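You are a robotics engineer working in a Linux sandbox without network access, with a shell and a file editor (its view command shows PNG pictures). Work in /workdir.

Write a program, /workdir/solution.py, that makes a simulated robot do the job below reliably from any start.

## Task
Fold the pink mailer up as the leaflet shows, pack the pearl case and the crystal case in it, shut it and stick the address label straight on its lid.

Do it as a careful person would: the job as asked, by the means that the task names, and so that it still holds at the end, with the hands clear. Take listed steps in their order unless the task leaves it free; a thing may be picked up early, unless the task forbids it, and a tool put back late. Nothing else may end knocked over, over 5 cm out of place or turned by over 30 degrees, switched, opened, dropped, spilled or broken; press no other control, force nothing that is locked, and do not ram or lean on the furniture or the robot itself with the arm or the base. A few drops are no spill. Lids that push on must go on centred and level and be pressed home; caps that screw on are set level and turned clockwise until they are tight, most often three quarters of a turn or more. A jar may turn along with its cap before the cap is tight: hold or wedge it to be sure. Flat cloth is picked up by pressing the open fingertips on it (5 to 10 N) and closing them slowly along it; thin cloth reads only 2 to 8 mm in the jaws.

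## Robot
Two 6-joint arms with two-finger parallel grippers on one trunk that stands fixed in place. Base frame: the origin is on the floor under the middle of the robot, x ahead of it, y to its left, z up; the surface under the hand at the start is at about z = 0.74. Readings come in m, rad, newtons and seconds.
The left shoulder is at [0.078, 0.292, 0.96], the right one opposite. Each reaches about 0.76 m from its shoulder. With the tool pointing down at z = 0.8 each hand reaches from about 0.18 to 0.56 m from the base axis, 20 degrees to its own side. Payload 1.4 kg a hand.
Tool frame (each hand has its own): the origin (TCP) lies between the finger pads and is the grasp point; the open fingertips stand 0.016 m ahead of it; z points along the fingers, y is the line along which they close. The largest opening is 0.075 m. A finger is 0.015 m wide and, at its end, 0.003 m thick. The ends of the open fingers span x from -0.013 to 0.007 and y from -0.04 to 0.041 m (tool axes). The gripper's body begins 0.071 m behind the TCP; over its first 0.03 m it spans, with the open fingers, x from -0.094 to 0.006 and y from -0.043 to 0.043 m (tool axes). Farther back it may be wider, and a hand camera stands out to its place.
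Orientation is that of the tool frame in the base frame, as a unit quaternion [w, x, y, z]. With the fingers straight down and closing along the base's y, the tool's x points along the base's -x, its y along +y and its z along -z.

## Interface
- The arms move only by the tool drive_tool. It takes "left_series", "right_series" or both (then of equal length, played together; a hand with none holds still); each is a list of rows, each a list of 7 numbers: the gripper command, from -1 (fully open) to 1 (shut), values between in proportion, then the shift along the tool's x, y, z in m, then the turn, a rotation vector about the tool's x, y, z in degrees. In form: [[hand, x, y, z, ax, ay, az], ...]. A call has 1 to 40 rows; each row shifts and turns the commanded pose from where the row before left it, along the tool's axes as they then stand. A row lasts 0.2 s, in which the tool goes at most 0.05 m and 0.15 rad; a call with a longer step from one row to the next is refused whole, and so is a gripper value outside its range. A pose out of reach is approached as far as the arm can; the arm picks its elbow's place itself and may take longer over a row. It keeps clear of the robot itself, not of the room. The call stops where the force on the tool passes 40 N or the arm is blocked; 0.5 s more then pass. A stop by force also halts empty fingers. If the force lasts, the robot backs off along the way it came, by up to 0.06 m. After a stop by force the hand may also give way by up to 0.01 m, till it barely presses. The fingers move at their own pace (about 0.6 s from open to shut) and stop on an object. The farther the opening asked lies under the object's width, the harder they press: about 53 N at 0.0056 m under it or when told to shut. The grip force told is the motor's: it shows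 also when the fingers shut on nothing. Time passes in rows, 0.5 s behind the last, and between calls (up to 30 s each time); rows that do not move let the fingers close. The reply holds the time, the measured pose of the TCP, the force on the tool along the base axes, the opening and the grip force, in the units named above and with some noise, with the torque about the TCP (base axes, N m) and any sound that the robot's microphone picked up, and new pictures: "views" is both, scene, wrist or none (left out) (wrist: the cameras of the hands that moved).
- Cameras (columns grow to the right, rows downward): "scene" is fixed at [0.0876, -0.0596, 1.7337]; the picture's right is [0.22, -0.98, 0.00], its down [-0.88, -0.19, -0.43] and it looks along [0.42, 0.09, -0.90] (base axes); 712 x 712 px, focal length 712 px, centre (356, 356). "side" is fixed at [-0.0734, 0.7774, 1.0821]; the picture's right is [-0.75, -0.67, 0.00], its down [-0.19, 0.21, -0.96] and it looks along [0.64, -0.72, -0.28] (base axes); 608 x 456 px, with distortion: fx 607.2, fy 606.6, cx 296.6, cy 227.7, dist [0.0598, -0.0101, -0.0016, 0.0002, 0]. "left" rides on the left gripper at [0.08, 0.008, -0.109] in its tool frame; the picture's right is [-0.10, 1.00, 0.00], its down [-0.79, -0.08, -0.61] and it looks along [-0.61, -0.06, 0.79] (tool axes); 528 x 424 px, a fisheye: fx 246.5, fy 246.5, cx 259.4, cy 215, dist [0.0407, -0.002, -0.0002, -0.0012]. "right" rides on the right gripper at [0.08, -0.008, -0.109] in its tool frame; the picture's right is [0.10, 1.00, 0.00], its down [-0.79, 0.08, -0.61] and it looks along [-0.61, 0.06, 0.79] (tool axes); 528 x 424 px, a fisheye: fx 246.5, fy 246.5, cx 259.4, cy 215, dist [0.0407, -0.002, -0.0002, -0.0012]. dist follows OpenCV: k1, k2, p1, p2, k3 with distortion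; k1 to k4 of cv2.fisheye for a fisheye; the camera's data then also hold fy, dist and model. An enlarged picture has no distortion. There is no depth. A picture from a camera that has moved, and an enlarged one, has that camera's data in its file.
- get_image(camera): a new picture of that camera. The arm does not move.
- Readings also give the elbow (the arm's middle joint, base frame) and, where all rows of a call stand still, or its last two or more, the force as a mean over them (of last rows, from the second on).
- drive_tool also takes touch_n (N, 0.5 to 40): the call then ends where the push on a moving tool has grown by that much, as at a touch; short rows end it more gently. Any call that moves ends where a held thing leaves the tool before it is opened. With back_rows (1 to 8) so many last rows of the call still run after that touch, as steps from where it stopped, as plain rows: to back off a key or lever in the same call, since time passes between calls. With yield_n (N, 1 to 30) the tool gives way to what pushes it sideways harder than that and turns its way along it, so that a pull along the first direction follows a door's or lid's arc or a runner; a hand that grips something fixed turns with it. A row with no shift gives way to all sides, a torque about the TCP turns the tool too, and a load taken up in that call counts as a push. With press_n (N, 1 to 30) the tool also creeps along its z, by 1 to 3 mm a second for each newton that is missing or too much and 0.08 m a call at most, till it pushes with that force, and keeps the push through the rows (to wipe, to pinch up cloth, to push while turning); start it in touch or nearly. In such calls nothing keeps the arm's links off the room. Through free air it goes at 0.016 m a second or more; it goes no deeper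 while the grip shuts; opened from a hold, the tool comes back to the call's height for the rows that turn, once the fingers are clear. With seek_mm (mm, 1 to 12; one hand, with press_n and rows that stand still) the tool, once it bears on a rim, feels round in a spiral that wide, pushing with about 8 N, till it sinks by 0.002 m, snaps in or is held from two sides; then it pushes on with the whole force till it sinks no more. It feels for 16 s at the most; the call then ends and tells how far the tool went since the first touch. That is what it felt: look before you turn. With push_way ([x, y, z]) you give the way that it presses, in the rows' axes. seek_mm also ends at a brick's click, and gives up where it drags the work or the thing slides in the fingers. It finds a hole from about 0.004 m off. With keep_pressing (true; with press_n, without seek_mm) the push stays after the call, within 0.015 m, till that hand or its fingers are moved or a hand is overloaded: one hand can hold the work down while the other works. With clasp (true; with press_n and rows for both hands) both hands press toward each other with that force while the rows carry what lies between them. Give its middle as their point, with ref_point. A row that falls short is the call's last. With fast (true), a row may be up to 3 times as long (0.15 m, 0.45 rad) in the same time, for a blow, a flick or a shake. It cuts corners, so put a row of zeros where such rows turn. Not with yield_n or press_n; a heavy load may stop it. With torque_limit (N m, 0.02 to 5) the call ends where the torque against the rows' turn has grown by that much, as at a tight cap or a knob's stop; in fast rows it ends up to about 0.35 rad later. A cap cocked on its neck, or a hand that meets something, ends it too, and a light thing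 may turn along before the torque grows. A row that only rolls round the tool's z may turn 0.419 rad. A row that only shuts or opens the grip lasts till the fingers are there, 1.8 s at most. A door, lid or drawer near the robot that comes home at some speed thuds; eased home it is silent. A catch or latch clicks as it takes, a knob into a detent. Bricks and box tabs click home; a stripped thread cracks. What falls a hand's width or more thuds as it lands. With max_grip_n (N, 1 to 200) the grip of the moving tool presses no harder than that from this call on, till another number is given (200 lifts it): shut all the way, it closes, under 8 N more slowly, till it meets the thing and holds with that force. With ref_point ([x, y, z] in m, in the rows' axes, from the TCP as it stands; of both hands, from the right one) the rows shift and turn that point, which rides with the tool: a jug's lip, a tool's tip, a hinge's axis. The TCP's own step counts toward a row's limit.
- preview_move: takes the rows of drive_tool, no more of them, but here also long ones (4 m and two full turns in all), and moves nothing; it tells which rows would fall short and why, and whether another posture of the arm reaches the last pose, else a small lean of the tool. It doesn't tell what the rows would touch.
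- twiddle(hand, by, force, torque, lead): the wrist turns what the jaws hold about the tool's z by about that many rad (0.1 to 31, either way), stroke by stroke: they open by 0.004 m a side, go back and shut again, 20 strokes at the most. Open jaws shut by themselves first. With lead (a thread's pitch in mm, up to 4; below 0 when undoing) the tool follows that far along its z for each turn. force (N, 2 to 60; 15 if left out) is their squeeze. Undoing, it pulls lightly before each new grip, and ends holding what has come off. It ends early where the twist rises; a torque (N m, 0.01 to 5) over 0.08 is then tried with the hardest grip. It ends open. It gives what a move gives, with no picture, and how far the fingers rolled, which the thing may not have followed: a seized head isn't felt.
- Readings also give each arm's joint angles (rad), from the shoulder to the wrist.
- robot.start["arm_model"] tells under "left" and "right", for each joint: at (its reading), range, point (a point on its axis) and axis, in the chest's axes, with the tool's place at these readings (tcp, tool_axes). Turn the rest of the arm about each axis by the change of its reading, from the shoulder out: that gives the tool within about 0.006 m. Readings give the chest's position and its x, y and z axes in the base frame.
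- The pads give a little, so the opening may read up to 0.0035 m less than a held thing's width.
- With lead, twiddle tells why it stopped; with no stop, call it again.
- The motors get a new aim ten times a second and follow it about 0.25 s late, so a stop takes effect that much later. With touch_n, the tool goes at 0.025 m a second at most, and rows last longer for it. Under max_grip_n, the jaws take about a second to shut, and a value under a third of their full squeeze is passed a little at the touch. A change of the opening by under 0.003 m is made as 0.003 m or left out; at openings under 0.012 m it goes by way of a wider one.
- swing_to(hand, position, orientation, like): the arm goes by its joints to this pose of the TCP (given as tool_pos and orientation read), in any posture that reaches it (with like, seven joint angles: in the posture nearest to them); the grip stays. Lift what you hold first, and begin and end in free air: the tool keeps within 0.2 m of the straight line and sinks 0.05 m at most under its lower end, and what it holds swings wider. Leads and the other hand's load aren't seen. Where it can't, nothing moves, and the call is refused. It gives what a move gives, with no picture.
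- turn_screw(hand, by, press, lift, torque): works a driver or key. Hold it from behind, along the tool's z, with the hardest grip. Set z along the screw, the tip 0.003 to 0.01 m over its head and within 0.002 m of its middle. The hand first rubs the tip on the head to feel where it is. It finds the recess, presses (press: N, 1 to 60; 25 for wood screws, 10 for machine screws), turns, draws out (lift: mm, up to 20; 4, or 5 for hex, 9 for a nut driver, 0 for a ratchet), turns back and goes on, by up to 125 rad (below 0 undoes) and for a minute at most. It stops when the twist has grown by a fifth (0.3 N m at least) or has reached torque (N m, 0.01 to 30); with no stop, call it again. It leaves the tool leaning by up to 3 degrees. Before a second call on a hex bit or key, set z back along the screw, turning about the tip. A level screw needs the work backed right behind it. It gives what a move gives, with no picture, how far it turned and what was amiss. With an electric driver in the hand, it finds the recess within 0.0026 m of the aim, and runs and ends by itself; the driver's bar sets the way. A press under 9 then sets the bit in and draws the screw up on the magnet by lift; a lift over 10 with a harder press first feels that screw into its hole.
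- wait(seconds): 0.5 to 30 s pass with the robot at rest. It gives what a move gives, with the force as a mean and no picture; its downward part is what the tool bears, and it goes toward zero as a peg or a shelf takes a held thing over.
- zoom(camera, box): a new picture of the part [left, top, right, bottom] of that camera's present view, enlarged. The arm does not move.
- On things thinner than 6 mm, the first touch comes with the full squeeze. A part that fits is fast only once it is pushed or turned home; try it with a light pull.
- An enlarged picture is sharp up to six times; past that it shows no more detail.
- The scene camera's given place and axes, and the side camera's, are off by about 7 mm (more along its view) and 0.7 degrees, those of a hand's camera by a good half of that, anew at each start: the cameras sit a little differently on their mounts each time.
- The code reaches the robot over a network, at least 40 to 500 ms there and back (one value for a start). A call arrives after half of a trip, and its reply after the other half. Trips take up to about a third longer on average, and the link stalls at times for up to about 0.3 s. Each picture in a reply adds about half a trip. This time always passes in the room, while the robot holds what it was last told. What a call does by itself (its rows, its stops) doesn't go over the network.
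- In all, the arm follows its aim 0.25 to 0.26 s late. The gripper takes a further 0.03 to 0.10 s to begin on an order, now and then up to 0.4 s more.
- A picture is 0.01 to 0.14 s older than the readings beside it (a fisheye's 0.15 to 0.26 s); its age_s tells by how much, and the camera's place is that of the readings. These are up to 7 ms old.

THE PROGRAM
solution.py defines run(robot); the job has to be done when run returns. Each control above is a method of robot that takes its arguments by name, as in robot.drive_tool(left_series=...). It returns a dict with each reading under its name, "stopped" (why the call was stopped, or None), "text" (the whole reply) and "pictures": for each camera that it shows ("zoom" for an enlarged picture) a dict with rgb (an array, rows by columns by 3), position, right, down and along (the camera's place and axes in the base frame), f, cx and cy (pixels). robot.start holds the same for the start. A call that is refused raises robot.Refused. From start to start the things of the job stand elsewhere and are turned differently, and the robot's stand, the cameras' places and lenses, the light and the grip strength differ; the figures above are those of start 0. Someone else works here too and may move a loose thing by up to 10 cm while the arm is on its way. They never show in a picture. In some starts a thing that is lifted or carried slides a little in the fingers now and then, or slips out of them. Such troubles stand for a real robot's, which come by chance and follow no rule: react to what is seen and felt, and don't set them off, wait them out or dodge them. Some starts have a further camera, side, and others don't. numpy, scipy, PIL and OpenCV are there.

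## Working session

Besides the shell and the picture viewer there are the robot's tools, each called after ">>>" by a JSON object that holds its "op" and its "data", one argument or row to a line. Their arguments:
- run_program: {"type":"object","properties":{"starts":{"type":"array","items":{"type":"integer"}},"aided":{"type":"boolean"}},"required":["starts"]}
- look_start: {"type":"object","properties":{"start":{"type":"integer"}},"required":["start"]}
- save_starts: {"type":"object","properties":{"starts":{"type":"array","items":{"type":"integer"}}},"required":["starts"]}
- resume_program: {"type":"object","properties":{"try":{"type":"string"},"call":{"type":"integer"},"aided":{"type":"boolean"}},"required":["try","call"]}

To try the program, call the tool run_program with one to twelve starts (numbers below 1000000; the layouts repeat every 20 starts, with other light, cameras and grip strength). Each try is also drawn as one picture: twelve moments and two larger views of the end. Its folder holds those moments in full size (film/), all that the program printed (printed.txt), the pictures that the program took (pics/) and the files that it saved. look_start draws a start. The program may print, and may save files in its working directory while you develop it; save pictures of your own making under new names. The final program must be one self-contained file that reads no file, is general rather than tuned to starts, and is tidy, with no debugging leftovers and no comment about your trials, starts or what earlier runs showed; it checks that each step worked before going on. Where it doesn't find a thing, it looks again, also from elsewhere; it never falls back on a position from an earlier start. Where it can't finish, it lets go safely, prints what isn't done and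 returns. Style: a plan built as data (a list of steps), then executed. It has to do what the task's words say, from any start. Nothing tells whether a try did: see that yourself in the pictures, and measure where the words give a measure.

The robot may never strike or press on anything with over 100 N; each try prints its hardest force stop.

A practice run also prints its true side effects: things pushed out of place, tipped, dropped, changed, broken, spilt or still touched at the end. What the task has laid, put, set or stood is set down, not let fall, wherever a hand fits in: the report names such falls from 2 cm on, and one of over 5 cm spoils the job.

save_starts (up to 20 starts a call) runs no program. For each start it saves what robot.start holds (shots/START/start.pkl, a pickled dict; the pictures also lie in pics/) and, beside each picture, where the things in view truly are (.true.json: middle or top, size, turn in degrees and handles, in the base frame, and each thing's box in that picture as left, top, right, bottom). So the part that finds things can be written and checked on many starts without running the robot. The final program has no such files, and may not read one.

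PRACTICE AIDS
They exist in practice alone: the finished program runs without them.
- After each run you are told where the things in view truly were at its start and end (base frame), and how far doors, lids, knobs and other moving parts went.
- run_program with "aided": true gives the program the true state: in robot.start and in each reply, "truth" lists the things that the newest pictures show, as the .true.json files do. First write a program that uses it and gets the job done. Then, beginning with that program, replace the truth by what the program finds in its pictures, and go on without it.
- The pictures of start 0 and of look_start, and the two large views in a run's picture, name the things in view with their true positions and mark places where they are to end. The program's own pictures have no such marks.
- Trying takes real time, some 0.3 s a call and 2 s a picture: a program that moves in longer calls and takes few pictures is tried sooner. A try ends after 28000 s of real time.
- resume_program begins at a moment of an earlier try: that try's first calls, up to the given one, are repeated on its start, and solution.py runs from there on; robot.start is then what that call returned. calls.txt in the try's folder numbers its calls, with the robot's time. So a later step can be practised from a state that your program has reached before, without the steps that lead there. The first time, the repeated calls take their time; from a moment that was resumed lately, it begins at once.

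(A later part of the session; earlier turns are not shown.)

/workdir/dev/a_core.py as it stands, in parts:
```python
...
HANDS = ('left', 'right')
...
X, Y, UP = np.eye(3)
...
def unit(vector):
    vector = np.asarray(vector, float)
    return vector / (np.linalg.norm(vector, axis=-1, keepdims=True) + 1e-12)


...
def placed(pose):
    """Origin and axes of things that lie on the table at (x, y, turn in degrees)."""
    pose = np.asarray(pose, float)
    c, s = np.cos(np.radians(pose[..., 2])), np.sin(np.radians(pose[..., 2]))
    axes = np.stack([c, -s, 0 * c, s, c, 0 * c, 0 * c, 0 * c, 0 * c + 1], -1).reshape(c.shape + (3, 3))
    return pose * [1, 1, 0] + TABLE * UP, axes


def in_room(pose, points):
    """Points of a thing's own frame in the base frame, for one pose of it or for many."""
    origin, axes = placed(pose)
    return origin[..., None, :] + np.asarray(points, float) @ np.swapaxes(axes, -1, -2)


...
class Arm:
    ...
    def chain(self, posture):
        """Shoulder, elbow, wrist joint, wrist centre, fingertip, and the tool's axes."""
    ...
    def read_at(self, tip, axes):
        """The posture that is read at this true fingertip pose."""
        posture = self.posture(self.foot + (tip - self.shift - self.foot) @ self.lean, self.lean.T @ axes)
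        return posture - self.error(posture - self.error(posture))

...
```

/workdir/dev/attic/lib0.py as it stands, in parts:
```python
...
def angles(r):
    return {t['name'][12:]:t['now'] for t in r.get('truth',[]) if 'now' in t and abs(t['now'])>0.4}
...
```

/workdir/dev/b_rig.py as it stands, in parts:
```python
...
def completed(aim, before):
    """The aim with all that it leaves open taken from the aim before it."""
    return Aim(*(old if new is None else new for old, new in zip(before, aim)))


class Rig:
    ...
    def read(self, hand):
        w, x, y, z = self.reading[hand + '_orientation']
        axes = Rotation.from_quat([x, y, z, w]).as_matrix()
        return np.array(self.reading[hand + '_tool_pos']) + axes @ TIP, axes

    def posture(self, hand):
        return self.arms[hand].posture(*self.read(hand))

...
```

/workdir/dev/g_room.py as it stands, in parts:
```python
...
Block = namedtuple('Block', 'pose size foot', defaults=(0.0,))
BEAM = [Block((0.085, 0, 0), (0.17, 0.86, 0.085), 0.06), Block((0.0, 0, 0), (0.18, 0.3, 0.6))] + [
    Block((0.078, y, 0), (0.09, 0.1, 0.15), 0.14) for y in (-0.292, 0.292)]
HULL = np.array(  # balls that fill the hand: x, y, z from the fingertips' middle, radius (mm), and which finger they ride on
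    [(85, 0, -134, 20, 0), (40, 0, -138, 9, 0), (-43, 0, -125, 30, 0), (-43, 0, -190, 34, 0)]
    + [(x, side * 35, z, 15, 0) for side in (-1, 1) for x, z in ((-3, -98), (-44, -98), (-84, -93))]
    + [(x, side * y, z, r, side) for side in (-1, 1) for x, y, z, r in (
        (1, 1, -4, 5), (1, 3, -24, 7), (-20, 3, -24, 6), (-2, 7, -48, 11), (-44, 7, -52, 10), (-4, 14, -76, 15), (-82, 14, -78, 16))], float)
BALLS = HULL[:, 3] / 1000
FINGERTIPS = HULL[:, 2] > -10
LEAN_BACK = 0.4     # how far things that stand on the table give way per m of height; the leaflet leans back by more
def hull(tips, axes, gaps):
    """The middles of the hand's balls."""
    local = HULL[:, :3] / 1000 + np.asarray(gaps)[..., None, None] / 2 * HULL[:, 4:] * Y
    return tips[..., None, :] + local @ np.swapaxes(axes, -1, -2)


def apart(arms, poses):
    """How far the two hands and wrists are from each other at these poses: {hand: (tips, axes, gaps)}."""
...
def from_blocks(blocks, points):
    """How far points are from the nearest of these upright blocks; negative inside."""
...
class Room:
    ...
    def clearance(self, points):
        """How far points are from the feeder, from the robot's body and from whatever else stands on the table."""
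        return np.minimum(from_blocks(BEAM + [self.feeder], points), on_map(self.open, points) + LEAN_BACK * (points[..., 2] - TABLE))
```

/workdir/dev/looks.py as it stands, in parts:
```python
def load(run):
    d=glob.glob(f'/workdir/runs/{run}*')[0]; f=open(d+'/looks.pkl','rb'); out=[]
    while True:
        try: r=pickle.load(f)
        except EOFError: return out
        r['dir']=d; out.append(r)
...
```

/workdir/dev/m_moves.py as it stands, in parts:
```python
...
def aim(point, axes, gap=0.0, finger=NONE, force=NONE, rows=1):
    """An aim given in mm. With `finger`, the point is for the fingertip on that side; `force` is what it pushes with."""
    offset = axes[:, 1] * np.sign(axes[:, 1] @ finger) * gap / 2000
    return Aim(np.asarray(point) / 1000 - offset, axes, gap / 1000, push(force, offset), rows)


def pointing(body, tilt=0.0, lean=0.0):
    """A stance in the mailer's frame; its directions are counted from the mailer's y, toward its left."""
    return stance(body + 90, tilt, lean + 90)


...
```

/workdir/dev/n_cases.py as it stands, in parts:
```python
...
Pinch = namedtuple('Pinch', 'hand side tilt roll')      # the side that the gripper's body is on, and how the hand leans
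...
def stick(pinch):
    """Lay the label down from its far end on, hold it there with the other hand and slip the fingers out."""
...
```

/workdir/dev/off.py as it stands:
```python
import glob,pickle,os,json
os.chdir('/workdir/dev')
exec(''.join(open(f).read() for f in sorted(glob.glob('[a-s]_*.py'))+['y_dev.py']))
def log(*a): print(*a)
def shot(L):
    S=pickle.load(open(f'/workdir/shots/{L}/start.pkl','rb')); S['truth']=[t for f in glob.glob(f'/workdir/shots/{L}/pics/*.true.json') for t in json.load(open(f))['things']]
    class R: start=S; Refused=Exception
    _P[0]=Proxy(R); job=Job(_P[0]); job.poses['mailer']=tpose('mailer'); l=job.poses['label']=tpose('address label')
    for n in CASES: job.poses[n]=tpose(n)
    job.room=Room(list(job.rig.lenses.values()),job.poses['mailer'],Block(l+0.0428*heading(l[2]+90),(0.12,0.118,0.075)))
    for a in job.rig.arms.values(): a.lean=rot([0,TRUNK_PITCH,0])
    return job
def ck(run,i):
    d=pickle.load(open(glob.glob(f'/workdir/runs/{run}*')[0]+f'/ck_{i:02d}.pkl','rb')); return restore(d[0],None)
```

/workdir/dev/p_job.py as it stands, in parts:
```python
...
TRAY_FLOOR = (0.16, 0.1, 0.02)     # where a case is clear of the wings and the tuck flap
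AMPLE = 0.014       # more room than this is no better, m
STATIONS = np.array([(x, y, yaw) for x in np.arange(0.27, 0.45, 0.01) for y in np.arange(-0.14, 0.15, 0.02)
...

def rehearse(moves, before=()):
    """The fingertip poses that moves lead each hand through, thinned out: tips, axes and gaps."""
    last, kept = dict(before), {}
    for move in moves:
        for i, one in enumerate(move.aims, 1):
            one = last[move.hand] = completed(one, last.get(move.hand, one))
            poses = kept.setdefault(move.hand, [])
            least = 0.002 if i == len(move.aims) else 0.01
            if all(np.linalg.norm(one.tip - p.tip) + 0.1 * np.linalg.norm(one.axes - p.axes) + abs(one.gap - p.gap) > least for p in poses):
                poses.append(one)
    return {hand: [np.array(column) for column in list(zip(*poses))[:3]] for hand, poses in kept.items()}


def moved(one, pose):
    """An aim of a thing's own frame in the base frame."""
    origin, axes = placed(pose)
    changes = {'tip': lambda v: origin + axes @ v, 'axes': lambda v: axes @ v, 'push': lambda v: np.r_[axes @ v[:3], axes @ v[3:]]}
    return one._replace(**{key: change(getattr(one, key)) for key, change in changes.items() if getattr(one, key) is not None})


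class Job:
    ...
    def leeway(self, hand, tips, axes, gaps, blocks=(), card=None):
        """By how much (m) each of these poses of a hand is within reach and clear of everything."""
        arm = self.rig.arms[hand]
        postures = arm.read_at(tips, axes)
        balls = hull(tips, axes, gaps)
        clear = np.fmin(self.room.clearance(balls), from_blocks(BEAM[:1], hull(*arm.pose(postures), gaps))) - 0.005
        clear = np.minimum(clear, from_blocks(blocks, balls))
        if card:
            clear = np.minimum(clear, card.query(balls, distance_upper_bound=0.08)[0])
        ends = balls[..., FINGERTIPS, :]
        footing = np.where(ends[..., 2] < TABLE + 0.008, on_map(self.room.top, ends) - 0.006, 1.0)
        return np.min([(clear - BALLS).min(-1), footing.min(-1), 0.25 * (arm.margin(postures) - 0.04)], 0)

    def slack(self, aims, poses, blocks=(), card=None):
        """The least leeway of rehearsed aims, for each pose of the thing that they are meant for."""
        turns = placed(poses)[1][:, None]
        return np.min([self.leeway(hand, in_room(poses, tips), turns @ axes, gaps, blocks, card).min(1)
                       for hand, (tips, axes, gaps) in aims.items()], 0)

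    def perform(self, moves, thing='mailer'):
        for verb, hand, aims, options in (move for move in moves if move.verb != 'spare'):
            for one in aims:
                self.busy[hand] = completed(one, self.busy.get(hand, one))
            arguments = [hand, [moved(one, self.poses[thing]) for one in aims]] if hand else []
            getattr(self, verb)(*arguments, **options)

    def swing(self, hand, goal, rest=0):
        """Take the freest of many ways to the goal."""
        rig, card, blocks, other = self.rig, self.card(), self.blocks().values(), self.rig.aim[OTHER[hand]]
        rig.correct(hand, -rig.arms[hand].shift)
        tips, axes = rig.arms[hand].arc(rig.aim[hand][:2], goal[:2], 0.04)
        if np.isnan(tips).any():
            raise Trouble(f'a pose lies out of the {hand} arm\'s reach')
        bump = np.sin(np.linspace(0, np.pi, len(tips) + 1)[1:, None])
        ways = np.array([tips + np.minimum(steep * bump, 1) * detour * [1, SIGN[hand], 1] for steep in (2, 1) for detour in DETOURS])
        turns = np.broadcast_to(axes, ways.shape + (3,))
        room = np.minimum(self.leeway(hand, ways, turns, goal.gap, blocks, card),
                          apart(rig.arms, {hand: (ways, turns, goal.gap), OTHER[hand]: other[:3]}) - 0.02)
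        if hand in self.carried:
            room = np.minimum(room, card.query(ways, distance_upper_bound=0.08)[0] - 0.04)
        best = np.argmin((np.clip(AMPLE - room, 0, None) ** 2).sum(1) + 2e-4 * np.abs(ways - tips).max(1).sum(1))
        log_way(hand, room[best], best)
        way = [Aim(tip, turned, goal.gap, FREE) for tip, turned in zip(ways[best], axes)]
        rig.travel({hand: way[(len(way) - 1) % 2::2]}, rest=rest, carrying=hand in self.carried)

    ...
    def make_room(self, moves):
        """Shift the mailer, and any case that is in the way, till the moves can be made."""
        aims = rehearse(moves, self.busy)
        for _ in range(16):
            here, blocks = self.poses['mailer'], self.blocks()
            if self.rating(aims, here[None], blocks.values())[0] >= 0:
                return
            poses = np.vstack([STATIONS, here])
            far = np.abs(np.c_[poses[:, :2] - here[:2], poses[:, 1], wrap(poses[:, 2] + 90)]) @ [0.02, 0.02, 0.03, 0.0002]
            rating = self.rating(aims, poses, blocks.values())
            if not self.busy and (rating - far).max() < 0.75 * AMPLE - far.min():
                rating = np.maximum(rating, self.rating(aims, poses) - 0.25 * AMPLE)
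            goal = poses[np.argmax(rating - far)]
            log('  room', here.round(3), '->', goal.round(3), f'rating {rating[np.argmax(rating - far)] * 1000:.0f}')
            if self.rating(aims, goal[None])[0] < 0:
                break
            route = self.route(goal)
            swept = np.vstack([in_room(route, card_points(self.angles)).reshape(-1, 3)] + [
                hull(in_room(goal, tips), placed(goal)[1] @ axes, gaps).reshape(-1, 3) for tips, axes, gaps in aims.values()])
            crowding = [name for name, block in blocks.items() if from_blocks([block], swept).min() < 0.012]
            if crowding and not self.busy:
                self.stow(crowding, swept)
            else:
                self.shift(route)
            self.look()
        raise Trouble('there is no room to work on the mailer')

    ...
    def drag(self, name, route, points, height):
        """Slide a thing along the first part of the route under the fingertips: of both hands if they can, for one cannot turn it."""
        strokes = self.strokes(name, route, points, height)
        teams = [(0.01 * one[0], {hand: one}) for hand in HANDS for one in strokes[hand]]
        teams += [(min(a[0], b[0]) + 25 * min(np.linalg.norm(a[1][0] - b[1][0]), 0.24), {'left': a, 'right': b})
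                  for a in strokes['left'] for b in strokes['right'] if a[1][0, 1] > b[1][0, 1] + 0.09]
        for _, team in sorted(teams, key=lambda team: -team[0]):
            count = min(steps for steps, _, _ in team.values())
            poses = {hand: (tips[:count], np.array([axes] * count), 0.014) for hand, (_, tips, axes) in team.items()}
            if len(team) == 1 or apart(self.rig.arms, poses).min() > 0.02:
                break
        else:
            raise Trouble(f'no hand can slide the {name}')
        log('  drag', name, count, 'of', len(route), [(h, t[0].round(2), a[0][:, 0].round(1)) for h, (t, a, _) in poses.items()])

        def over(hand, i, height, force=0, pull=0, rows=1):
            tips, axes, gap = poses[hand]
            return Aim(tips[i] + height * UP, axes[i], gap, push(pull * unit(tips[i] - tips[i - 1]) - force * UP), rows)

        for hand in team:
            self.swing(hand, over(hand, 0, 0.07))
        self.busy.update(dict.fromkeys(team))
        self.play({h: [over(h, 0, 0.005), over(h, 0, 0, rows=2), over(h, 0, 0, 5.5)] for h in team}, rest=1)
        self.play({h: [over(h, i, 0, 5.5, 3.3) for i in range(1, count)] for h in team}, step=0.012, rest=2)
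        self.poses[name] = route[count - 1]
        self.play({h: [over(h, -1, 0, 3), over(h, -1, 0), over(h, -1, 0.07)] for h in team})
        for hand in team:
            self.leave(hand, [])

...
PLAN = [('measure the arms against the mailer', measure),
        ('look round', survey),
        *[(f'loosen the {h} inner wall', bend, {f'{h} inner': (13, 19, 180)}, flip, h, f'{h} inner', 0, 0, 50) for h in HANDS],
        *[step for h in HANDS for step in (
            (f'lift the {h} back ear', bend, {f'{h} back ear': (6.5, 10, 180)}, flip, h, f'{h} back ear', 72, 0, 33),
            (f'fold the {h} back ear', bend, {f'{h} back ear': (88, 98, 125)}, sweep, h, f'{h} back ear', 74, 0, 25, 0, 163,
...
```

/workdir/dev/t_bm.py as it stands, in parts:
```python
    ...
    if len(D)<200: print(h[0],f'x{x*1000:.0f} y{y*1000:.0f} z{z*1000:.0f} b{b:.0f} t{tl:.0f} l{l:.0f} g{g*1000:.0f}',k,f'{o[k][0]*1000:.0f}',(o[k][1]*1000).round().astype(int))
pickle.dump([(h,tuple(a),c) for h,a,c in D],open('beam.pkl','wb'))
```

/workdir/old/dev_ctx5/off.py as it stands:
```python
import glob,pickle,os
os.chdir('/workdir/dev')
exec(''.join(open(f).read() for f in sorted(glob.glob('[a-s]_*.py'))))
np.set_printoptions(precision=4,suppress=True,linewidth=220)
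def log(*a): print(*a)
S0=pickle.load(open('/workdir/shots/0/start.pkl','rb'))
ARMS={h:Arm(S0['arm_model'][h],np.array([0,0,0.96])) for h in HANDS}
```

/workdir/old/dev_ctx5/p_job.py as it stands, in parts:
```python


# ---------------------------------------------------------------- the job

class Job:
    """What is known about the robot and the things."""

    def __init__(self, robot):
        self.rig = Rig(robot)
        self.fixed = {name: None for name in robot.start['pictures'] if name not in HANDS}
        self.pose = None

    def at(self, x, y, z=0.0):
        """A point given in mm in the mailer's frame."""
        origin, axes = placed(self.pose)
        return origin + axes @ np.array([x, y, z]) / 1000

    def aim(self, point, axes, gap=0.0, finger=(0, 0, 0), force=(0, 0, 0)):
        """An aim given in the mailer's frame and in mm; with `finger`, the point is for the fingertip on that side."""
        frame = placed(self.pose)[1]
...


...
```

```bash
cd /workdir/dev && ./dryall
```

```text
0 2:37,4,-90r14 3:30,0,-90r14 6:30,0,-90r14 7:31,0,-96r14 8:34,0,-90r14 P380,1,35,0r 21:40,0,-90r14 23:37,0,-90r14 34s ok
1 2:31,-2,-102r14 Sp 2:30,0,-90r14 2:30,0,-90r14 5:31,0,-84r14 8:33,0,-102r13 Sc 8:34,0,-90r14 P421,1,35,0r 21:40,0,-90r14 23:37,0,-90r14 42s ok
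2 2:33,-2,-108r10 Sp 2:33,-2,-108r14 3:30,-6,-90r14 3:30,-6,-90r14 4:29,-2,-114r14 5:32,-6,-90r14 13:40,-12,-96r14 T21( no hand can reach the label) T21( no hand can reach the label) T21( no hand can reach the label) T21( no hand can reach the label) T21( no h
3 2:34,2,-90r14 3:30,0,-90r14 5:32,0,-90r14 13:36,0,-90r14 P364,1,35,0r 21:40,0,-90r14 23:37,0,-90r14 35s ok
4 2:33,0,-96r14 Sp 2:33,0,-96r14 3:33,0,-84r14 Sc 3:33,0,-84r14 4:30,0,-90r14 5:32,0,-90r14 10:34,6,-90r14 14:42,6,-90r14 19:42,0,-90r14 20:40,0,-90r14 T21( no hand can reach the label) T21( no hand can reach the label) T21( no hand can reach the label) T21( n
5 3:30,0,-90r14 5:32,0,-90r14 13:36,0,-90r14 14:36,8,-78r14 Fp Sp 20:36,0,-90r14 P444,1,35,0r 21:40,0,-90r14 23:37,0,-90r14 43s ok
6 2:31,0,-90r13 2:31,0,-90r13 8:34,0,-90r14 Sc P399,1,35,0r 21:40,0,-90r14 23:37,0,-90r14 30s ok
7 2:30,0,-90r10 Sp 2:30,0,-90r10 Sc 2:30,0,-90r14 2:30,0,-90r14 5:31,0,-84r14 8:32,2,-120r14 9:33,12,-102r12 Sc 9:35,6,-60r14 9:35,6,-60r14 11:32,6,-96r13 13:36,0,-90r14 P476,-1,35,0r 21:39,0,-72r14 61s ok
8 3:30,0,-90r14 5:32,0,-90r14 13:36,0,-90r14 P355,1,35,0r 21:40,0,-90r14 23:37,0,-90r14 30s ok
9 2:30,0,-90r14 5:32,0,-90r14 13:36,0,-90r14 14:36,8,-90r14 Sc Sp P439,-1,35,0r 21:39,0,-72r14 21:39,0,-72r14 41s ok
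10 2:29,-2,-102r14 3:30,-2,-90r14 4:28,-2,-90r14 Sc 4:30,0,-90r14 5:32,0,-90r14 13:36,0,-90r14 14:37,4,-90r14 P407,-1,22,0r 21:39,0,-72r14 40s ok
11 3:29,2,-78r10 Sp 3:29,2,-78r13 7:32,4,-90r13 13:36,0,-90r12 14:36,14,-90r14 19:36,0,-90r14 P400,1,35,0r 21:40,0,-90r14 23:37,0,-90r14 42s ok
12 2:30,0,-90r14 5:31,0,-84r14 8:33,6,-108r13 Sp 8:33,6,-102r13 10:32,2,-84r13 11:32,2,-102r14 13:36,0,-90r14 14:36,8,-90r14 P417,-1,35,0r 21:39,0,-72r14 21:39,0,-72r14 50s ok
13 2:30,0,-90r14 4:30,0,-90r14 5:32,0,-90r14 8:34,2,-102r14 10:34,0,-90r14 P380,-1,35,0r 21:39,0,-72r14 33s ok
14 3:30,0,-90r14 8:35,0,-90r14 P353,1,35,0r 21:40,0,-90r14 23:37,0,-90r14 25s ok
15 2:34,2,-90r14 3:30,0,-90r14 5:32,0,-90r14 13:36,0,-90r14 P364,-1,35,0r 21:39,0,-72r14 33s ok
16 2:34,2,-90r14 3:30,0,-90r14 5:32,0,-90r14 13:36,0,-90r14 P364,1,35,0r 21:40,0,-90r14 23:37,0,-90r14 32s ok
17 2:30,0,-90r14 2:30,0,-90r14 7:32,0,-90r14 13:36,0,-90r13 14:37,10,-90r14 Fp 19:37,0,-90r14 P416,1,35,0r 40s ok
18 2:30,0,-90r10 Sp 2:30,0,-90r14 5:32,0,-90r14 7:31,0,-96r14 8:34,0,-90r14 Sc P433,1,35,0r 21:40,0,-90r14 23:37,0,-90r14 34s ok
19 2:30,0,-90r14 5:32,0,-90r14 13:36,-2,-90r14 P355,1,35,0r 21:40,0,-90r14 23:37,0,-90r14 28s ok
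```

```bash
cd /workdir/dev && python3 - <<'EOF'
import sys; sys.path.insert(0,'/workdir/dev'); from ed import *
cut('p_job.py','def rehearse(','def moved(','''def rehearse(moves, before=()):
    """The poses that moves lead each hand through, and those that the two hands have at once: [{hand: (tips, axes, gaps)}]."""
    def unlike(a, b):
        return np.linalg.norm(a.tip - b.tip) + 0.1 * np.linalg.norm(a.axes - b.axes) + abs(a.gap - b.gap)

    now, kept = dict(before), {}
    for verb, hand, aims, _ in moves:
        for i, one in enumerate(aims, 1):
            now[hand] = completed(one, now.get(hand, one))
            for hands, least in (((hand,), 0.002 if i == len(aims) else 0.01), (HANDS, 0.025)):
                if now.keys() >= set(hands) and all(sum(unlike(now[h], old[h]) for h in hands) > least for old in kept.setdefault(hands, [])):
                    kept[hands].append(dict(now))
        if verb in ('leave', 'spare'):
            now.pop(hand, None)
    return [{h: [np.array([old[h][i] for old in frames]) for i in range(3)] for h in hands} for hands, frames in kept.items()]


''')
cut('p_job.py','    def slack(','    def perform(','''    def slack(self, rehearsal, poses, blocks=(), card=None):
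        """The least leeway of rehearsed moves, for each pose of the thing that they are meant for."""
        least = np.full(len(poses), 1.0)
        for part in sorted(rehearsal, key=len):
            hopeful = least > -0.01
            turns = placed(poses[hopeful])[1][:, None]
            there = {hand: (in_room(poses[hopeful], tips), turns @ axes, gaps) for hand, (tips, axes, gaps) in part.items()}
            room = apart(self.rig.arms, there) - APART if len(part) == 2 else self.leeway(*part, *next(iter(there.values())), blocks, card)
            least[hopeful] = np.minimum(least[hopeful], room.min(1, initial=1.0))
        return least

''')
sub('p_job.py','AMPLE = 0.014','APART = 0.02        # the two wrists have to keep this far apart, m\nAMPLE = 0.014',
 "other[:3]}) - 0.02)","other[:3]}) - APART)","apart(self.rig.arms, poses).min() > 0.02:","apart(self.rig.arms, poses).min() > APART:",
 "for tips, axes, gaps in aims.values()])","for part in aims for tips, axes, gaps in part.values()])")
EOF
cat > t8.py <<'EOF'
exec(open('off.py').read())
job=shot(0); job.room.open[:]=1; job.room.top[:]=1; job.room.feeder=Block((2,2,0),(0.1,0.1,0.1))
def show(i,name,mv):
    r=[p for p in rehearse(mv) if len(p)==2]
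    if not r: return
    out=[]
    for yaw in (-126,-114,-102,-90,-78,-66):
      for x,y in ((0.33,0),(0.38,0),(0.36,0.08)):
        pose=np.array([x,y,yaw]); there={h:(in_room(pose,t),placed(pose)[1]@a,g) for h,(t,a,g) in r[0].items()}
        out.append(f'{apart(job.rig.arms,there).min()*1000:3.0f}')
      out.append('|')
    print(str(i).rjust(2),name[:18].ljust(18),len(r[0]['left'][0]),' '.join(out))
for i,(name,fn,*a) in enumerate(PLAN):
    if fn is bend: wanted,moves,*args=a; mv=moves(job,*args); upd={k:v[1] for k,v in wanted.items()}
    elif fn is lock: mv=a[1](job); upd={f'{a[0]} {n}':89.7 for n in('outer','top','inner')}|{'back':89.4}
    else: continue
    show(i,name,mv); job.angles.update(upd)
for s in (1,-1): show(22,'stick',stick(Pinch('right',s,35,0)))
EOF
python3 t8.py
```

```text
 5 fold the left back 9  73  73  73 |  73  73  73 |  73  73  73 |  73  73  73 |  73  73  73 |  73  73  73 |
 7 fold the right bac 9  73  73  73 |  73  73  73 |  73  73  73 |  73  73  73 |  73  73  73 |  73  73  73 |
 9 raise the front wa 9  29  29  29 |  29  29  29 |  28  29  29 |  26  26  27 |  29  28  26 |  29  29  29 |
10 fold the right fro 8  35  35  35 |  35  35  35 |  35  35  35 |  35  35  35 |  35  35  35 |  35  35  35 |
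11 fold the left fron 8  35  35  35 |  35  35  35 |  35  35  35 |  35  35  35 |  35  35  35 |  35  35  35 |
12 lift the back wall 11  -9  -6  -8 |   6  20   1 |  35  44  30 |  35  44  44 |  43  44  44 |  44  44  44 |
13 lock the left side 32  -6 -10  -4 |  -7  -9  -9 |  -4   3  -7 |  13  20   8 |  25  29  21 |  29  32  30 |
14 lock the right sid 22  28  25  29 |  23  24  24 |  27  31  26 |  38  45  35 |  54  61  50 |  70  70  66 |
17 fold the right win 7  20  20  20 |  20  20  20 |  20  20  20 |  20  20  20 |  20  20  20 |  20  20  20 |
18 fold the left wing 7  20  20  20 |  20  20  20 |  20  20  20 |  20  20  20 |  20  20  20 |  20  20  20 |
19 fold the tuck flap 14  61  61  61 |  61  61  61 |  61  61  61 |  61  61  61 |  61  61  61 |  61  61  61 |
20 shut the lid       18  45  45  45 |  45  45  45 |  45  45  45 |  45  45  45 |  45  45  45 |  45  45  45 |
22 stick              5  28  28  28 |  28  28  28 |  28  28  28 |  28  28  28 |  28  28  28 |  28  28  28 |
22 stick              5  32  32  32 |  32  32  32 |  32  32  32 |  32  32  32 |  32  32  32 |  32  32  32 |
```

```bash
cd /workdir/dev && python3 - <<'EOF'
import sys; sys.path.insert(0,'/workdir/dev'); from ed import *
sub('p_job.py',"room = apart(self.rig.arms, there) - APART if len(part) == 2 else self.leeway(*part, *next(iter(there.values())), blocks, card)",
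"room = AMPLE + 4 * (apart(self.rig.arms, there) - APART) if len(part) == 2 else self.leeway(*part, *next(iter(there.values())), blocks, card)",
"clear = np.fmin(self.room.clearance(balls), from_blocks(BEAM[:1], hull(*arm.pose(postures), gaps))) - 0.005",
"clear = np.fmin(self.room.clearance(balls), from_blocks(BEAM[:1], hull(*arm.pose(postures), gaps)) - SHY) - 0.005")
sub('g_room.py',"FINGERTIPS =","SHY = 0.012 * (HULL[:, 0] > 80)     # the robot keeps a hand's camera this much farther from its body\nFINGERTIPS =")
EOF
python3 t5.py
```

```text
2 loosen the left inner     -    285-380 285-460 |    -    295-330 295-420 |    -       -    330-385 |
3 loosen the right inner 330-385    -       -    | 295-420 295-330    -    | 285-460 285-380    -    |
4 lift the left back ear    -    250-320 250-385 |    -    250-320 250-380 |    -    250-320 250-375 |
5 fold the left back ear 330-390 330-410 330-420 | 315-440 315-455 315-465 | 295-485 295-495 295-465 |
6 lift the right back ea 250-370 250-315    -    | 250-370 250-310    -    | 250-380 250-315    -    |
7 fold the right back ea 295-465 295-495 295-485 | 315-465 315-455 315-440 | 330-420 330-410 330-390 |
8 lift the front wall       -    320-350 320-385 | 320-340 320-375 320-405 | 330-375 330-405 330-430 |
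9 raise the front wall   320-445 320-490 320-495 | 320-455 320-495 320-495 | 330-460 330-490 330-470 |
10 fold the right front e 355-495 355-495 355-495 | 320-495 320-495 320-495 | 305-495 305-495 305-495 |
11 fold the left front ea 305-495 305-495 305-495 | 320-495 320-495 320-495 | 355-495 355-495 355-495 |
12 lift the back wall     335-430 335-410 335-385 | 320-395 320-375 320-345 | 305-370 305-340 305-305 |
13 lock the left side wal 425-440    -       -    | 355-410 360-385    -    |    -       -       -    |
14 lock the right side wa 405-495 405-495 405-485 | 355-495 355-495 355-495 | 330-495 330-495 330-495 |
17 fold the right wing    250-410 250-410 250-395 | 250-460 250-465 250-455 | 250-395 250-400 250-395 |
18 fold the left wing     250-395 250-400 250-395 | 250-455 250-465 250-460 | 250-395 250-410 250-410 |
19 fold the tuck flap     250-470 270-460 270-420 | 285-460 285-435 285-400 | 320-430 320-410 320-375 |
20 shut the lid           325-460 325-435 325-395 | 310-440 310-415 310-375 | 320-420 320-390 320-350 |
```

```bash
cd /workdir/dev && cat > t7.py <<'EOF'
exec(open('off.py').read())
job=ck('067_start25',9)
def rep(tag,h,tip,axes,gap,true=False):
    arm=job.rig.arms[h]; P=arm.read_at(tip,axes) if true else arm.posture(tip,axes)
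    pts,ax=arm.chain(P); joint,wrist=pts[2],pts[3]; motor=unit(np.cross(wrist - joint, np.cross(UP, wrist - arm.foot)))
    H=hull(pts[4],ax,gap); d=from_blocks(BEAM,H)-BALLS
    B=np.array([joint,wrist,wrist+0.07*motor,wrist-0.07*motor]); k=np.argsort(d)[:1][0]; k2=1+np.argmin(d[1:])
    print(tag,f'cam {d[0]*1000:.0f} hull{k2} {d[k2]*1000:.0f}',HULL[k2,:3],'links',(from_blocks(BEAM,B)*1000).round(),(H[k2]*1000).round())
pose=np.array([0.355,-0.004,-136])
for h in (50,20,1.6):
    a=moved(aim((55,0,h),pointing(0,32,-90)),pose); rep(h,'right',a.tip,a.axes,0.0,True)
for h,a,c in pickle.load(open('beam.pkl','rb'))[::3]:
    rep(f'{h[0]} {np.round(c[1:],2).tolist()}',h,a[0],a[1],a[2])
EOF
python3 t7.py; sed -n 1,12p /workdir/runs/067_start25/calls.txt | cut -c1-200; grep -n "^27[5-9]\|^280" /workdir/runs/067_start25/calls.txt | cut -c1-300
```

```text
50 cam 20 hull1 62 [  40.    0. -138.] links [149. 128. 188.  69.] [238. -63. 905.]
20 cam 17 hull1 59 [  40.    0. -138.] links [124. 116. 174.  64.] [238. -63. 874.]
1.6 cam 17 hull1 59 [  40.    0. -138.] links [110. 113. 167.  64.] [238. -63. 855.]
l [0.0, 0.74, 0.0, 0.0, 0.0, 0.0] cam -26 hull4 -13 [ -3. -35. -98.] links [124.  61.  87.  44.] [172. -35. 843.]
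l [0.05, 0.76, 0.0, 32.0, 180.0, 0.0] cam -10 hull1 37 [  40.    0. -138.] links [145. 109. 157.  60.] [216.  50. 856.]
r [-0.35, 0.81, 0.0, 35.0, 180.0, 0.03] cam -29 hull1 20 [  40.    0. -138.] links [ 78. 117. 174.  60.] [ 195. -350.  900.]
r [-0.38, 0.76, -2.13, 24.46, -209.61, 0.03] cam -8 hull1 43 [  40.    0. -138.] links [134. 129. 198.  60.] [ 222. -351.  871.]
l [-0.04, 0.74, -6.11, 29.12, 158.46, 0.0] cam -11 hull1 38 [  40.    0. -138.] links [137. 110. 155.  67.] [217. -10. 847.]
r [-0.1, 0.76, -24.53, 42.03, -117.25, 0.03] cam -6 hull1 45 [  40.    0. -138.] links [108. 117. 180.  61.] [ 224. -161.  861.]
l [0.32, 0.74, 22.71, 2.64, 113.78, 0.0] cam -26 hull1 -11 [  40.    0. -138.] links [118.  83. 146.  42.] [164. 310. 883.]
r [-0.27, 0.81, -31.9, 16.43, -76.88, 0.0] cam -4 hull4 10 [ -3. -35. -98.] links [139. 122. 171.  61.] [ 192. -323.  896.]
r [-0.3, 0.81, -30.49, 5.17, -176.64, 0.06] cam -13 hull15 4 [ -4. -14. -76.] links [114. 114. 179.  45.] [ 189. -336.  884.]
r [-0.2, 0.76, -30.34, 1.82, -177.12, 0.03] cam -13 hull4 -1 [ -3. -35. -98.] links [111.  87. 143.  48.] [ 184. -235.  857.]
l [0.11, 0.74, 35.25, 25.3, 101.42, 0.03] cam -24 hull1 -16 [  40.    0. -138.] links [ 90.  62. 125.   0.] [163. 148. 877.]
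r [-0.14, 0.76, 12.29, 43.16, -119.1, 0.06] cam -10 hull1 39 [  40.    0. -138.] links [116. 113. 180.  52.] [ 218. -229.  843.]
l [-0.05, 0.74, -88.99, 29.37, 103.82, 0.03] cam 33 hull5 6 [-44. -35. -98.] links [110.  61. 105.  19.] [191. -39. 848.]
r [-0.1, 0.81, -20.84, 39.66, -141.71, 0.0] cam -24 hull4 -14 [ -3. -35. -98.] links [ 27.  74. 120.  20.] [ 171. -164.  867.]
l [0.35, 0.81, -80.23, 30.15, 174.34, 0.0] cam 14 hull4 -8 [ -3. -35. -98.] links [ 15.  48. 108. -12.] [177. 350. 878.]
r [-0.22, 0.76, -8.17, 44.02, -154.38, 0.0] cam -10 hull1 33 [  40.    0. -138.] links [ 78.  87. 154.  29.] [ 212. -250.  836.]
l [0.03, 0.81, -91.19, 32.66, 74.04, 0.03] cam 37 hull15 7 [ -4. -14. -76.] links [131. 122. 167.  82.] [192.  71. 880.]
r [-0.25, 0.81, 77.1, 30.32, -110.88, 0.03] cam 4 hull7 -0 [ -3.  35. -98.] links [ 76.  85. 153.  17.] [ 182. -283.  894.]
l [0.04, 0.74, 12.13, 21.66, 190.17, 0.06] cam -9 hull1 42 [  40.    0. -138.] links [157. 121. 167.  75.] [221.  19. 859.]
r [-0.15, 0.74, 87.85, 31.88, -186.26, 0.06] cam 1 hull3 -14 [ -43.    0. -190.] links [74. 13. 45. -3.] [167. -95. 905.]
r [-0.41, 0.74, 40.63, 44.09, -215.84, 0.06] cam -13 hull1 28 [  40.    0. -138.] links [ 62.  72. 133.  17.] [ 207. -383.  838.]
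l [0.13, 0.81, -33.34, 19.28, 127.8, 0.0] cam 5 hull15 -0 [ -4. -14. -76.] links [ 99. 115. 157.  50.] [185. 140. 884.]
l [0.03, 0.74, 5.43, 19.77, 154.14, 0.03] cam -11 hull1 42 [  40.    0. -138.] links [154. 126. 177.  76.] [221.  46. 863.]
r [-0.1, 0.76, 5.53, 16.33, -112.78, 0.0] cam -28 hull7 -11 [ -3.  35. -98.] links [108.  69. 115.  38.] [174. -96. 863.]
l [-0.04, 0.74, 0.35, 29.07, 157.81, 0.06] cam -9 hull1 40 [  40.    0. -138.] links [138. 112. 157.  70.] [219. -21. 848.]
1 3.9 s drive_tool
2 4.9 s swing_to
3 5.9 s swing_to
4 6.2 s get_image
5 10.4 s drive_tool
6 10.7 s get_image
7 11.1 s zoom
8 11.6 s zoom
9 14.9 s drive_tool
10 15.2 s get_image
11 15.7 s zoom
12 19.6 s drive_tool
275:275 548.7 s drive_tool
276:276 549.0 s get_image
277:277 551.5 s drive_tool
278:278 554.5 s drive_tool
279:279 560.5 s drive_tool
280:280 562.6 s drive_tool
```

```bash
cd /workdir/dev && grep -n "\.play(" *.py | grep -v "^[x-z]\|^t\|attic" | cut -c1-170; cat d_cal.py | sed -n 1,130p
```

```text
b_rig.py:119:                self.play({hand: [Aim()]}, rest=2)
b_rig.py:129:        stop = self.play(ways, step=0.04, swing=0.12, **options)
p_job.py:136:        stop = self.rig.play(ways, carrying=bool(self.carried.keys() & ways.keys()), **options)
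p_job.py:141:        self.play({hand: aims}, **options)
p_job.py:170:            self.rig.play({hand: [Aim(push=FREE), Aim(gap=gap, rows=3), Aim(clear)]}, step=0.015, max_grip_n=200 if gap else 30)
p_job.py:360:        self.play({h: [over(h, 0, 0.005), over(h, 0, 0, rows=2), over(h, 0, 0, 5.5)] for h in team}, rest=1)
p_job.py:361:        self.play({h: [over(h, i, 0, 5.5, 3.3) for i in range(1, count)] for h in team}, step=0.012, rest=2)
p_job.py:363:        self.play({h: [over(h, -1, 0, 3), over(h, -1, 0), over(h, -1, 0.07)] for h in team})
p_job.py:385:                self.play({grip.hand: [Aim(np.r_[self.rig.aim[grip.hand].tip[:2], TABLE + CARRY / 1000], push=FREE)]})


# ---------------------------------------------------------------- calibration on the blank

TRUNK_PITCH = -0.019
NAIL = np.array([0.006, 0.0016, -0.0003])   # the fingertip's corner that a hand camera sees, from TIP
SURVEY = [  # ahead, toward the hand's own side, height, body, tilt, lean
    (0.00, 0.08, 0.10, 0, 0, 0), (0.04, 0.00, 0.09, 45, 25, 90), (0.06, -0.10, 0.09, 10, 30, 150),
    (-0.05, -0.08, 0.10, -50, 20, 60), (0.07, 0.03, 0.09, -80, 30, 180), (0.04, 0.10, 0.11, -20, 20, -140),
    (0.00, 0.10, 0.09, 40, 15, -70)]


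def parked(hand):
    return Aim(np.array([0.30, SIGN[hand] * 0.43, 0.95]), DOWN, OPENING)


def nail_pixel(view):
    """Where the dark finger that enters an enlarged picture from below ends."""
    red = cv2.GaussianBlur(view.rgb[..., 0], (0, 0), 1.5)
    height, width = red.shape
    ground = np.median(red[:height // 4])
    finger = np.percentile(red[-height // 8:], 10)
    _, labels = cv2.connectedComponents((red < (ground + finger) / 2).astype(np.uint8))
    found = np.bincount(labels[-1], minlength=2)[1:]
    if not found.any() or np.percentile(red[:height // 3], 2) < 1.4 * finger + 15:
        return None
    rows, columns = np.nonzero(labels == found.argmax() + 1)
    top = rows.min()
    end = columns[rows == top + int(view.focal[0] * 0.005)]
    if top < 5 or not 0.008 < (np.ptp(end) + 1) / view.focal[0] < 0.045:
        return None
    return np.array([end.mean() + 0.5, top])


def sight_nails(rig, hand):
    """Rays from the hand's camera to the corners of its fingertips: (point in the tool frame, ray in the camera's)."""
    gap, rays = rig.gap(hand), []
    for side in ((-1, 1) if gap > 0.01 else (0,)):
        corner = NAIL * [1, side, 1] + [0, side * gap / 2, 0]
        tip, axes = rig.where(hand)
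        close = rig.see(hand, tip + axes @ (corner - [0, 0, 0.002]), 24)
        pixel = nail_pixel(close)
        if pixel is not None:
            rays.append((corner, rig.camera(hand)[1].T @ close.axes @ unit(np.r_[(pixel - close.centre) / close.focal, 1])))
    return rays


def sight_blank(rig, hand, pose):
    """The arm's posture as read, and its camera's pose in the blank's frame as seen."""
    view = rig.see(hand)
    if fit_to_blank(view, pose) < 70:
        return None
    origin, axes = placed(pose)
    return hand, rig.posture(hand), axes.T @ (view.position - origin), axes.T @ view.axes


def solve_calibration(rig, sights, nails, pose, doubt):
    """Fit the arms' errors, the cameras' mounts and the blank's pose to the sights. Returns the pose and each misfit."""
    columns = {h: [np.array(c) for c in zip(*(sight[1:] for sight in sights if sight[0] == h))] for h in HANDS}
    spread = np.r_[np.tile([0.03, 0.015, 0.02, 0.05, 0.04, 0.07] + [0.004] * 3 + [0.005] * 3 + [0.004, 0.006], 2),
                   doubt, doubt, 0.6 * doubt]

    def unpack(x):
        for i, hand in enumerate(HANDS):
            arm, own = rig.arms[hand], x[14 * i:14 * i + 14]
            arm.offsets, arm.lean = own[:6], rot([own[12], own[13] + TRUNK_PITCH, 0])
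            arm.mount = (arm.stated[0] + own[6:9], rot(own[9:12]) @ arm.stated[1])
        return pose + x[28:] * [1, 1, 57.3]

    def misfit(x):
        origin, axes = placed(unpack(x))
        errors, rays = [], []
        for hand, (postures, positions, cameras) in columns.items():
            arm = rig.arms[hand]
            tips, tools = arm.pose_at(postures)
            seen = axes @ cameras @ arm.mount[1].T
            errors.append(np.c_[(origin + positions @ axes.T - seen @ arm.mount[0] - tips) / 0.0007,
                                rotvec(seen @ tools.transpose(0, 2, 1)) / 0.002])
            rays += [(unit((corner - arm.mount[0]) @ arm.mount[1]) - ray) / 0.0015 for corner, ray in nails[hand]]
        return np.concatenate([np.vstack(errors).ravel(), *rays, x / spread])

    fit = least_squares(misfit, np.zeros(31), loss='soft_l1', f_scale=1.5, x_scale=0.01)
    return unpack(fit.x), np.linalg.norm(fit.fun[:6 * len(sights)].reshape(-1, 6)[:, :3], axis=1) * 0.0007


def calibrate(rig):
    """Show the blank to both hand cameras from several postures and learn how far the readings are off. Returns its pose."""
    rig.travel({h: rig.direct(h, parked(h)) for h in HANDS}, rest=3)
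    for camera in ('scene', 'left', 'right', 'scene'):
        view = rig.see(camera)
        pose, share = find_blank(view)
        if share < 0.3:
            continue
        pose, _, share = find_card([view], pose, dict.fromkeys(CREASES, 0.0))
        log('blank', camera, pose, share)
        middle = np.clip(pose[:2] + 0.05 * heading(pose[2] + 90)[:2], [0.33, -0.05], [0.38, 0.05])
        sights, nails = [], {h: [] for h in HANDS}
        for hand in HANDS:
            side = SIGN[hand]
            for i, (ahead, aside, height, body, tilt, lean) in enumerate(SURVEY):
                tip = np.array([middle[0] + ahead, middle[1] + side * aside, TABLE + height])
                goal = Aim(tip, stance(side * body, tilt, side * lean), OPENING * (i != 1))
                rig.travel({hand: rig.direct(hand, goal)}, rest=3)
                sights.append(sight_blank(rig, hand, pose))
                if len(nails[hand]) < 5:
                    nails[hand] += sight_nails(rig, hand)
            rig.travel({hand: rig.direct(hand, parked(hand))})
        sights = [sight for sight in sights if sight]
        if min(sum(sight[0] == h for sight in sights) for h in HANDS) < 5:
            continue
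        pose, misfit = solve_calibration(rig, sights, nails, pose, 0.009 if camera == 'scene' and share > 0.5 else 0.06)
        log('calibration', pose, np.round(misfit * 1000, 1), [len(nails[h]) for h in HANDS], [np.degrees(a.offsets).round(1) for a in rig.arms.values()])
        if np.sort(misfit)[-2] < 0.003:
            for h in HANDS:
                rig.aim[h] = Aim(*rig.arms[h].pose_at(rig.arms[h].posture(*rig.command[h])), OPENING, FREE)
            for name in set(rig.lenses) - set(HANDS):
                fix_camera(rig, name, pose)
            return pose
    raise Trouble('the flat mailer was not found')


def fix_camera(rig, name, pose):
    """Find a fixed camera's true pose from where it shows the blank."""
    view = rig.see(name, in_room(pose, np.c_[OUTLINE, 0 * OUTLINE[:, 0]]), 25)
    if view:
        position, axes = view.position, view.axes
        count = fit_to_blank(view, pose, (45, 30, 20, 12, 8, 5, 3, 3, 2))
        log('camera', name, count, view.position - position)
        if count > 90 and np.linalg.norm(view.position - position) < 0.06:
            rig.fixed[name] = (view.position, view.axes @ axes.T)
```

```bash
cd /workdir/dev && python3 - <<'EOF'
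import sys; sys.path.insert(0,'/workdir/dev'); from ed import *
sub('p_job.py'," - SHY) - 0.005",") - 0.005")
sub('g_room.py',"SHY = 0.012 * (HULL[:, 0] > 80)     # the robot keeps a hand's camera this much farther from its body\n","")
EOF
grep -v "^\[[0-9]*\]     \. " /workdir/runs/067_start23/log.txt | awk -F'[][]' '$2>=290 && $2<=470' | cut -c1-170 | grep -v " g[LR] " | head -60
```

```text
[300]   look 339,-3,264 d3,-1,-0 e8,8,2.6 q0.93 f=4
[300]   TROUBLE the front stands at 4 degrees
[304]   look 339,-3,264 d0,-0,-0 e8,8,2.6 q0.93 
[321]   look 343,-4,263 d4,-1,-0 e8,7,2.3 q0.90 f=15 lbe=99/95
[321] === step 9 raise the front wall cpu 62
[321]   room [  0.343  -0.004 263.298] -> [  0.39  -0.02 -90.  ] rating 12
[321]   drag mailer 7 of 7 [('left', array([0.32, 0.13, 0.74]), array([-1.,  0.,  0.])), ('right', array([ 0.29, -0.11,  0.74]), array([-1.,  0.,  0.]))]
[332]   look 362,-8,265 d-28,12,-5 e8,9,2.5 q0.89 
[332]   room [  0.362  -0.008 264.521] -> [  0.39  -0.02 -90.  ] rating 12
[332]   drag mailer 5 of 5 [('left', array([0.34, 0.13, 0.74]), array([-1.,  0.,  0.])), ('right', array([ 0.3 , -0.12,  0.74]), array([-1.,  0.,  0.]))]
[343]   look 363,-8,264 d-27,12,-6 e8,8,2.2 q0.92 f=9
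[343]   room [  0.363  -0.008 264.177] -> [  0.39  -0.02 -90.  ] rating 12
[343]   drag mailer 5 of 5 [('left', array([0.32, 0.13, 0.74]), array([-1.,  0.,  0.])), ('right', array([ 0.3 , -0.12,  0.74]), array([-1.,  0.,  0.]))]
[354]   look 363,-8,264 d-27,12,-6 e9,9,2.2 q0.93 
[354]   room [  0.363  -0.008 264.2  ] -> [  0.39  -0.02 -90.  ] rating 14
[354]   drag mailer 5 of 5 [('left', array([0.32, 0.13, 0.74]), array([-1.,  0.,  0.])), ('right', array([ 0.3 , -0.12,  0.74]), array([-1.,  0.,  0.]))]
[365]   look 363,-8,264 d-27,12,-6 e9,9,2.3 q0.92 
[365]   room [  0.363  -0.008 264.252] -> [  0.39  -0.02 -90.  ] rating 14
[365]   drag mailer 5 of 5 [('left', array([0.32, 0.13, 0.74]), array([-1.,  0.,  0.])), ('right', array([ 0.3 , -0.12,  0.74]), array([-1.,  0.,  0.]))]
[376]   look 363,-8,264 d-27,12,-6 e9,9,2.3 q0.93 
[376]   room [  0.363  -0.008 264.266] -> [  0.39  -0.02 -90.  ] rating 13
[376]   drag mailer 5 of 5 [('left', array([0.32, 0.13, 0.74]), array([-1.,  0.,  0.])), ('right', array([ 0.3 , -0.12,  0.74]), array([-1.,  0.,  0.]))]
[387]   look 363,-8,264 d-27,12,-6 e9,9,2.2 q0.93 
[387]   room [  0.363  -0.008 264.243] -> [  0.39  -0.02 -90.  ] rating 14
[387]   drag mailer 5 of 5 [('left', array([0.32, 0.13, 0.74]), array([-1.,  0.,  0.])), ('right', array([ 0.3 , -0.12,  0.74]), array([-1.,  0.,  0.]))]
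[398]   look 363,-9,264 d-27,11,-6 e9,8,2.3 q0.93 
[398]   room [  0.363  -0.009 264.263] -> [  0.39  -0.02 -90.  ] rating 13
[398]   drag mailer 5 of 5 [('left', array([0.32, 0.13, 0.74]), array([-1.,  0.,  0.])), ('right', array([ 0.3 , -0.12,  0.74]), array([-1.,  0.,  0.]))]
[409]   look 363,-9,264 d-27,11,-6 e9,8,2.3 q0.93 
[409]   room [  0.363  -0.009 264.259] -> [  0.39  -0.02 -90.  ] rating 13
[409]   drag mailer 5 of 5 [('left', array([0.32, 0.13, 0.74]), array([-1.,  0.,  0.])), ('right', array([ 0.3 , -0.12,  0.74]), array([-1.,  0.,  0.]))]
[420]   look 363,-9,264 d-27,11,-6 e9,8,2.3 q0.92 
[420]   room [  0.363  -0.009 264.277] -> [  0.39  -0.02 -90.  ] rating 12
[420]   drag mailer 5 of 5 [('left', array([0.32, 0.13, 0.74]), array([-1.,  0.,  0.])), ('right', array([ 0.3 , -0.12,  0.74]), array([-1.,  0.,  0.]))]
[431]   look 363,-9,264 d-27,11,-6 e9,8,2.3 q0.93 
[431]   room [  0.363  -0.009 264.262] -> [  0.39  -0.02 -90.  ] rating 13
[431]   drag mailer 5 of 5 [('left', array([0.32, 0.13, 0.74]), array([-1.,  0.,  0.])), ('right', array([ 0.3 , -0.12,  0.74]), array([-1.,  0.,  0.]))]
[442]   look 363,-9,264 d-27,11,-6 e9,8,2.3 q0.92 
[442]   room [  0.363  -0.009 264.266] -> [  0.39  -0.02 -90.  ] rating 13
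[442]   drag mailer 5 of 5 [('left', array([0.32, 0.12, 0.74]), array([-1.,  0.,  0.])), ('right', array([ 0.3 , -0.12,  0.74]), array([-1.,  0.,  0.]))]
[453]   look 363,-9,264 d-27,11,-6 e9,8,2.3 q0.93 
[453]   room [  0.363  -0.009 264.305] -> [  0.39  -0.02 -90.  ] rating 13
[453]   drag mailer 5 of 5 [('left', array([0.32, 0.12, 0.74]), array([-1.,  0.,  0.])), ('right', array([ 0.3 , -0.12,  0.74]), array([-1.,  0.,  0.]))]
[464]   look 363,-9,264 d-27,11,-6 e9,9,2.3 q0.93 
[464]   room [  0.363  -0.009 264.32 ] -> [  0.39  -0.02 -90.  ] rating 13
[464]   drag mailer 5 of 5 [('left', array([0.32, 0.12, 0.74]), array([-1.,  0.,  0.])), ('right', array([ 0.3 , -0.12,  0.74]), array([-1.,  0.,  0.]))]
```

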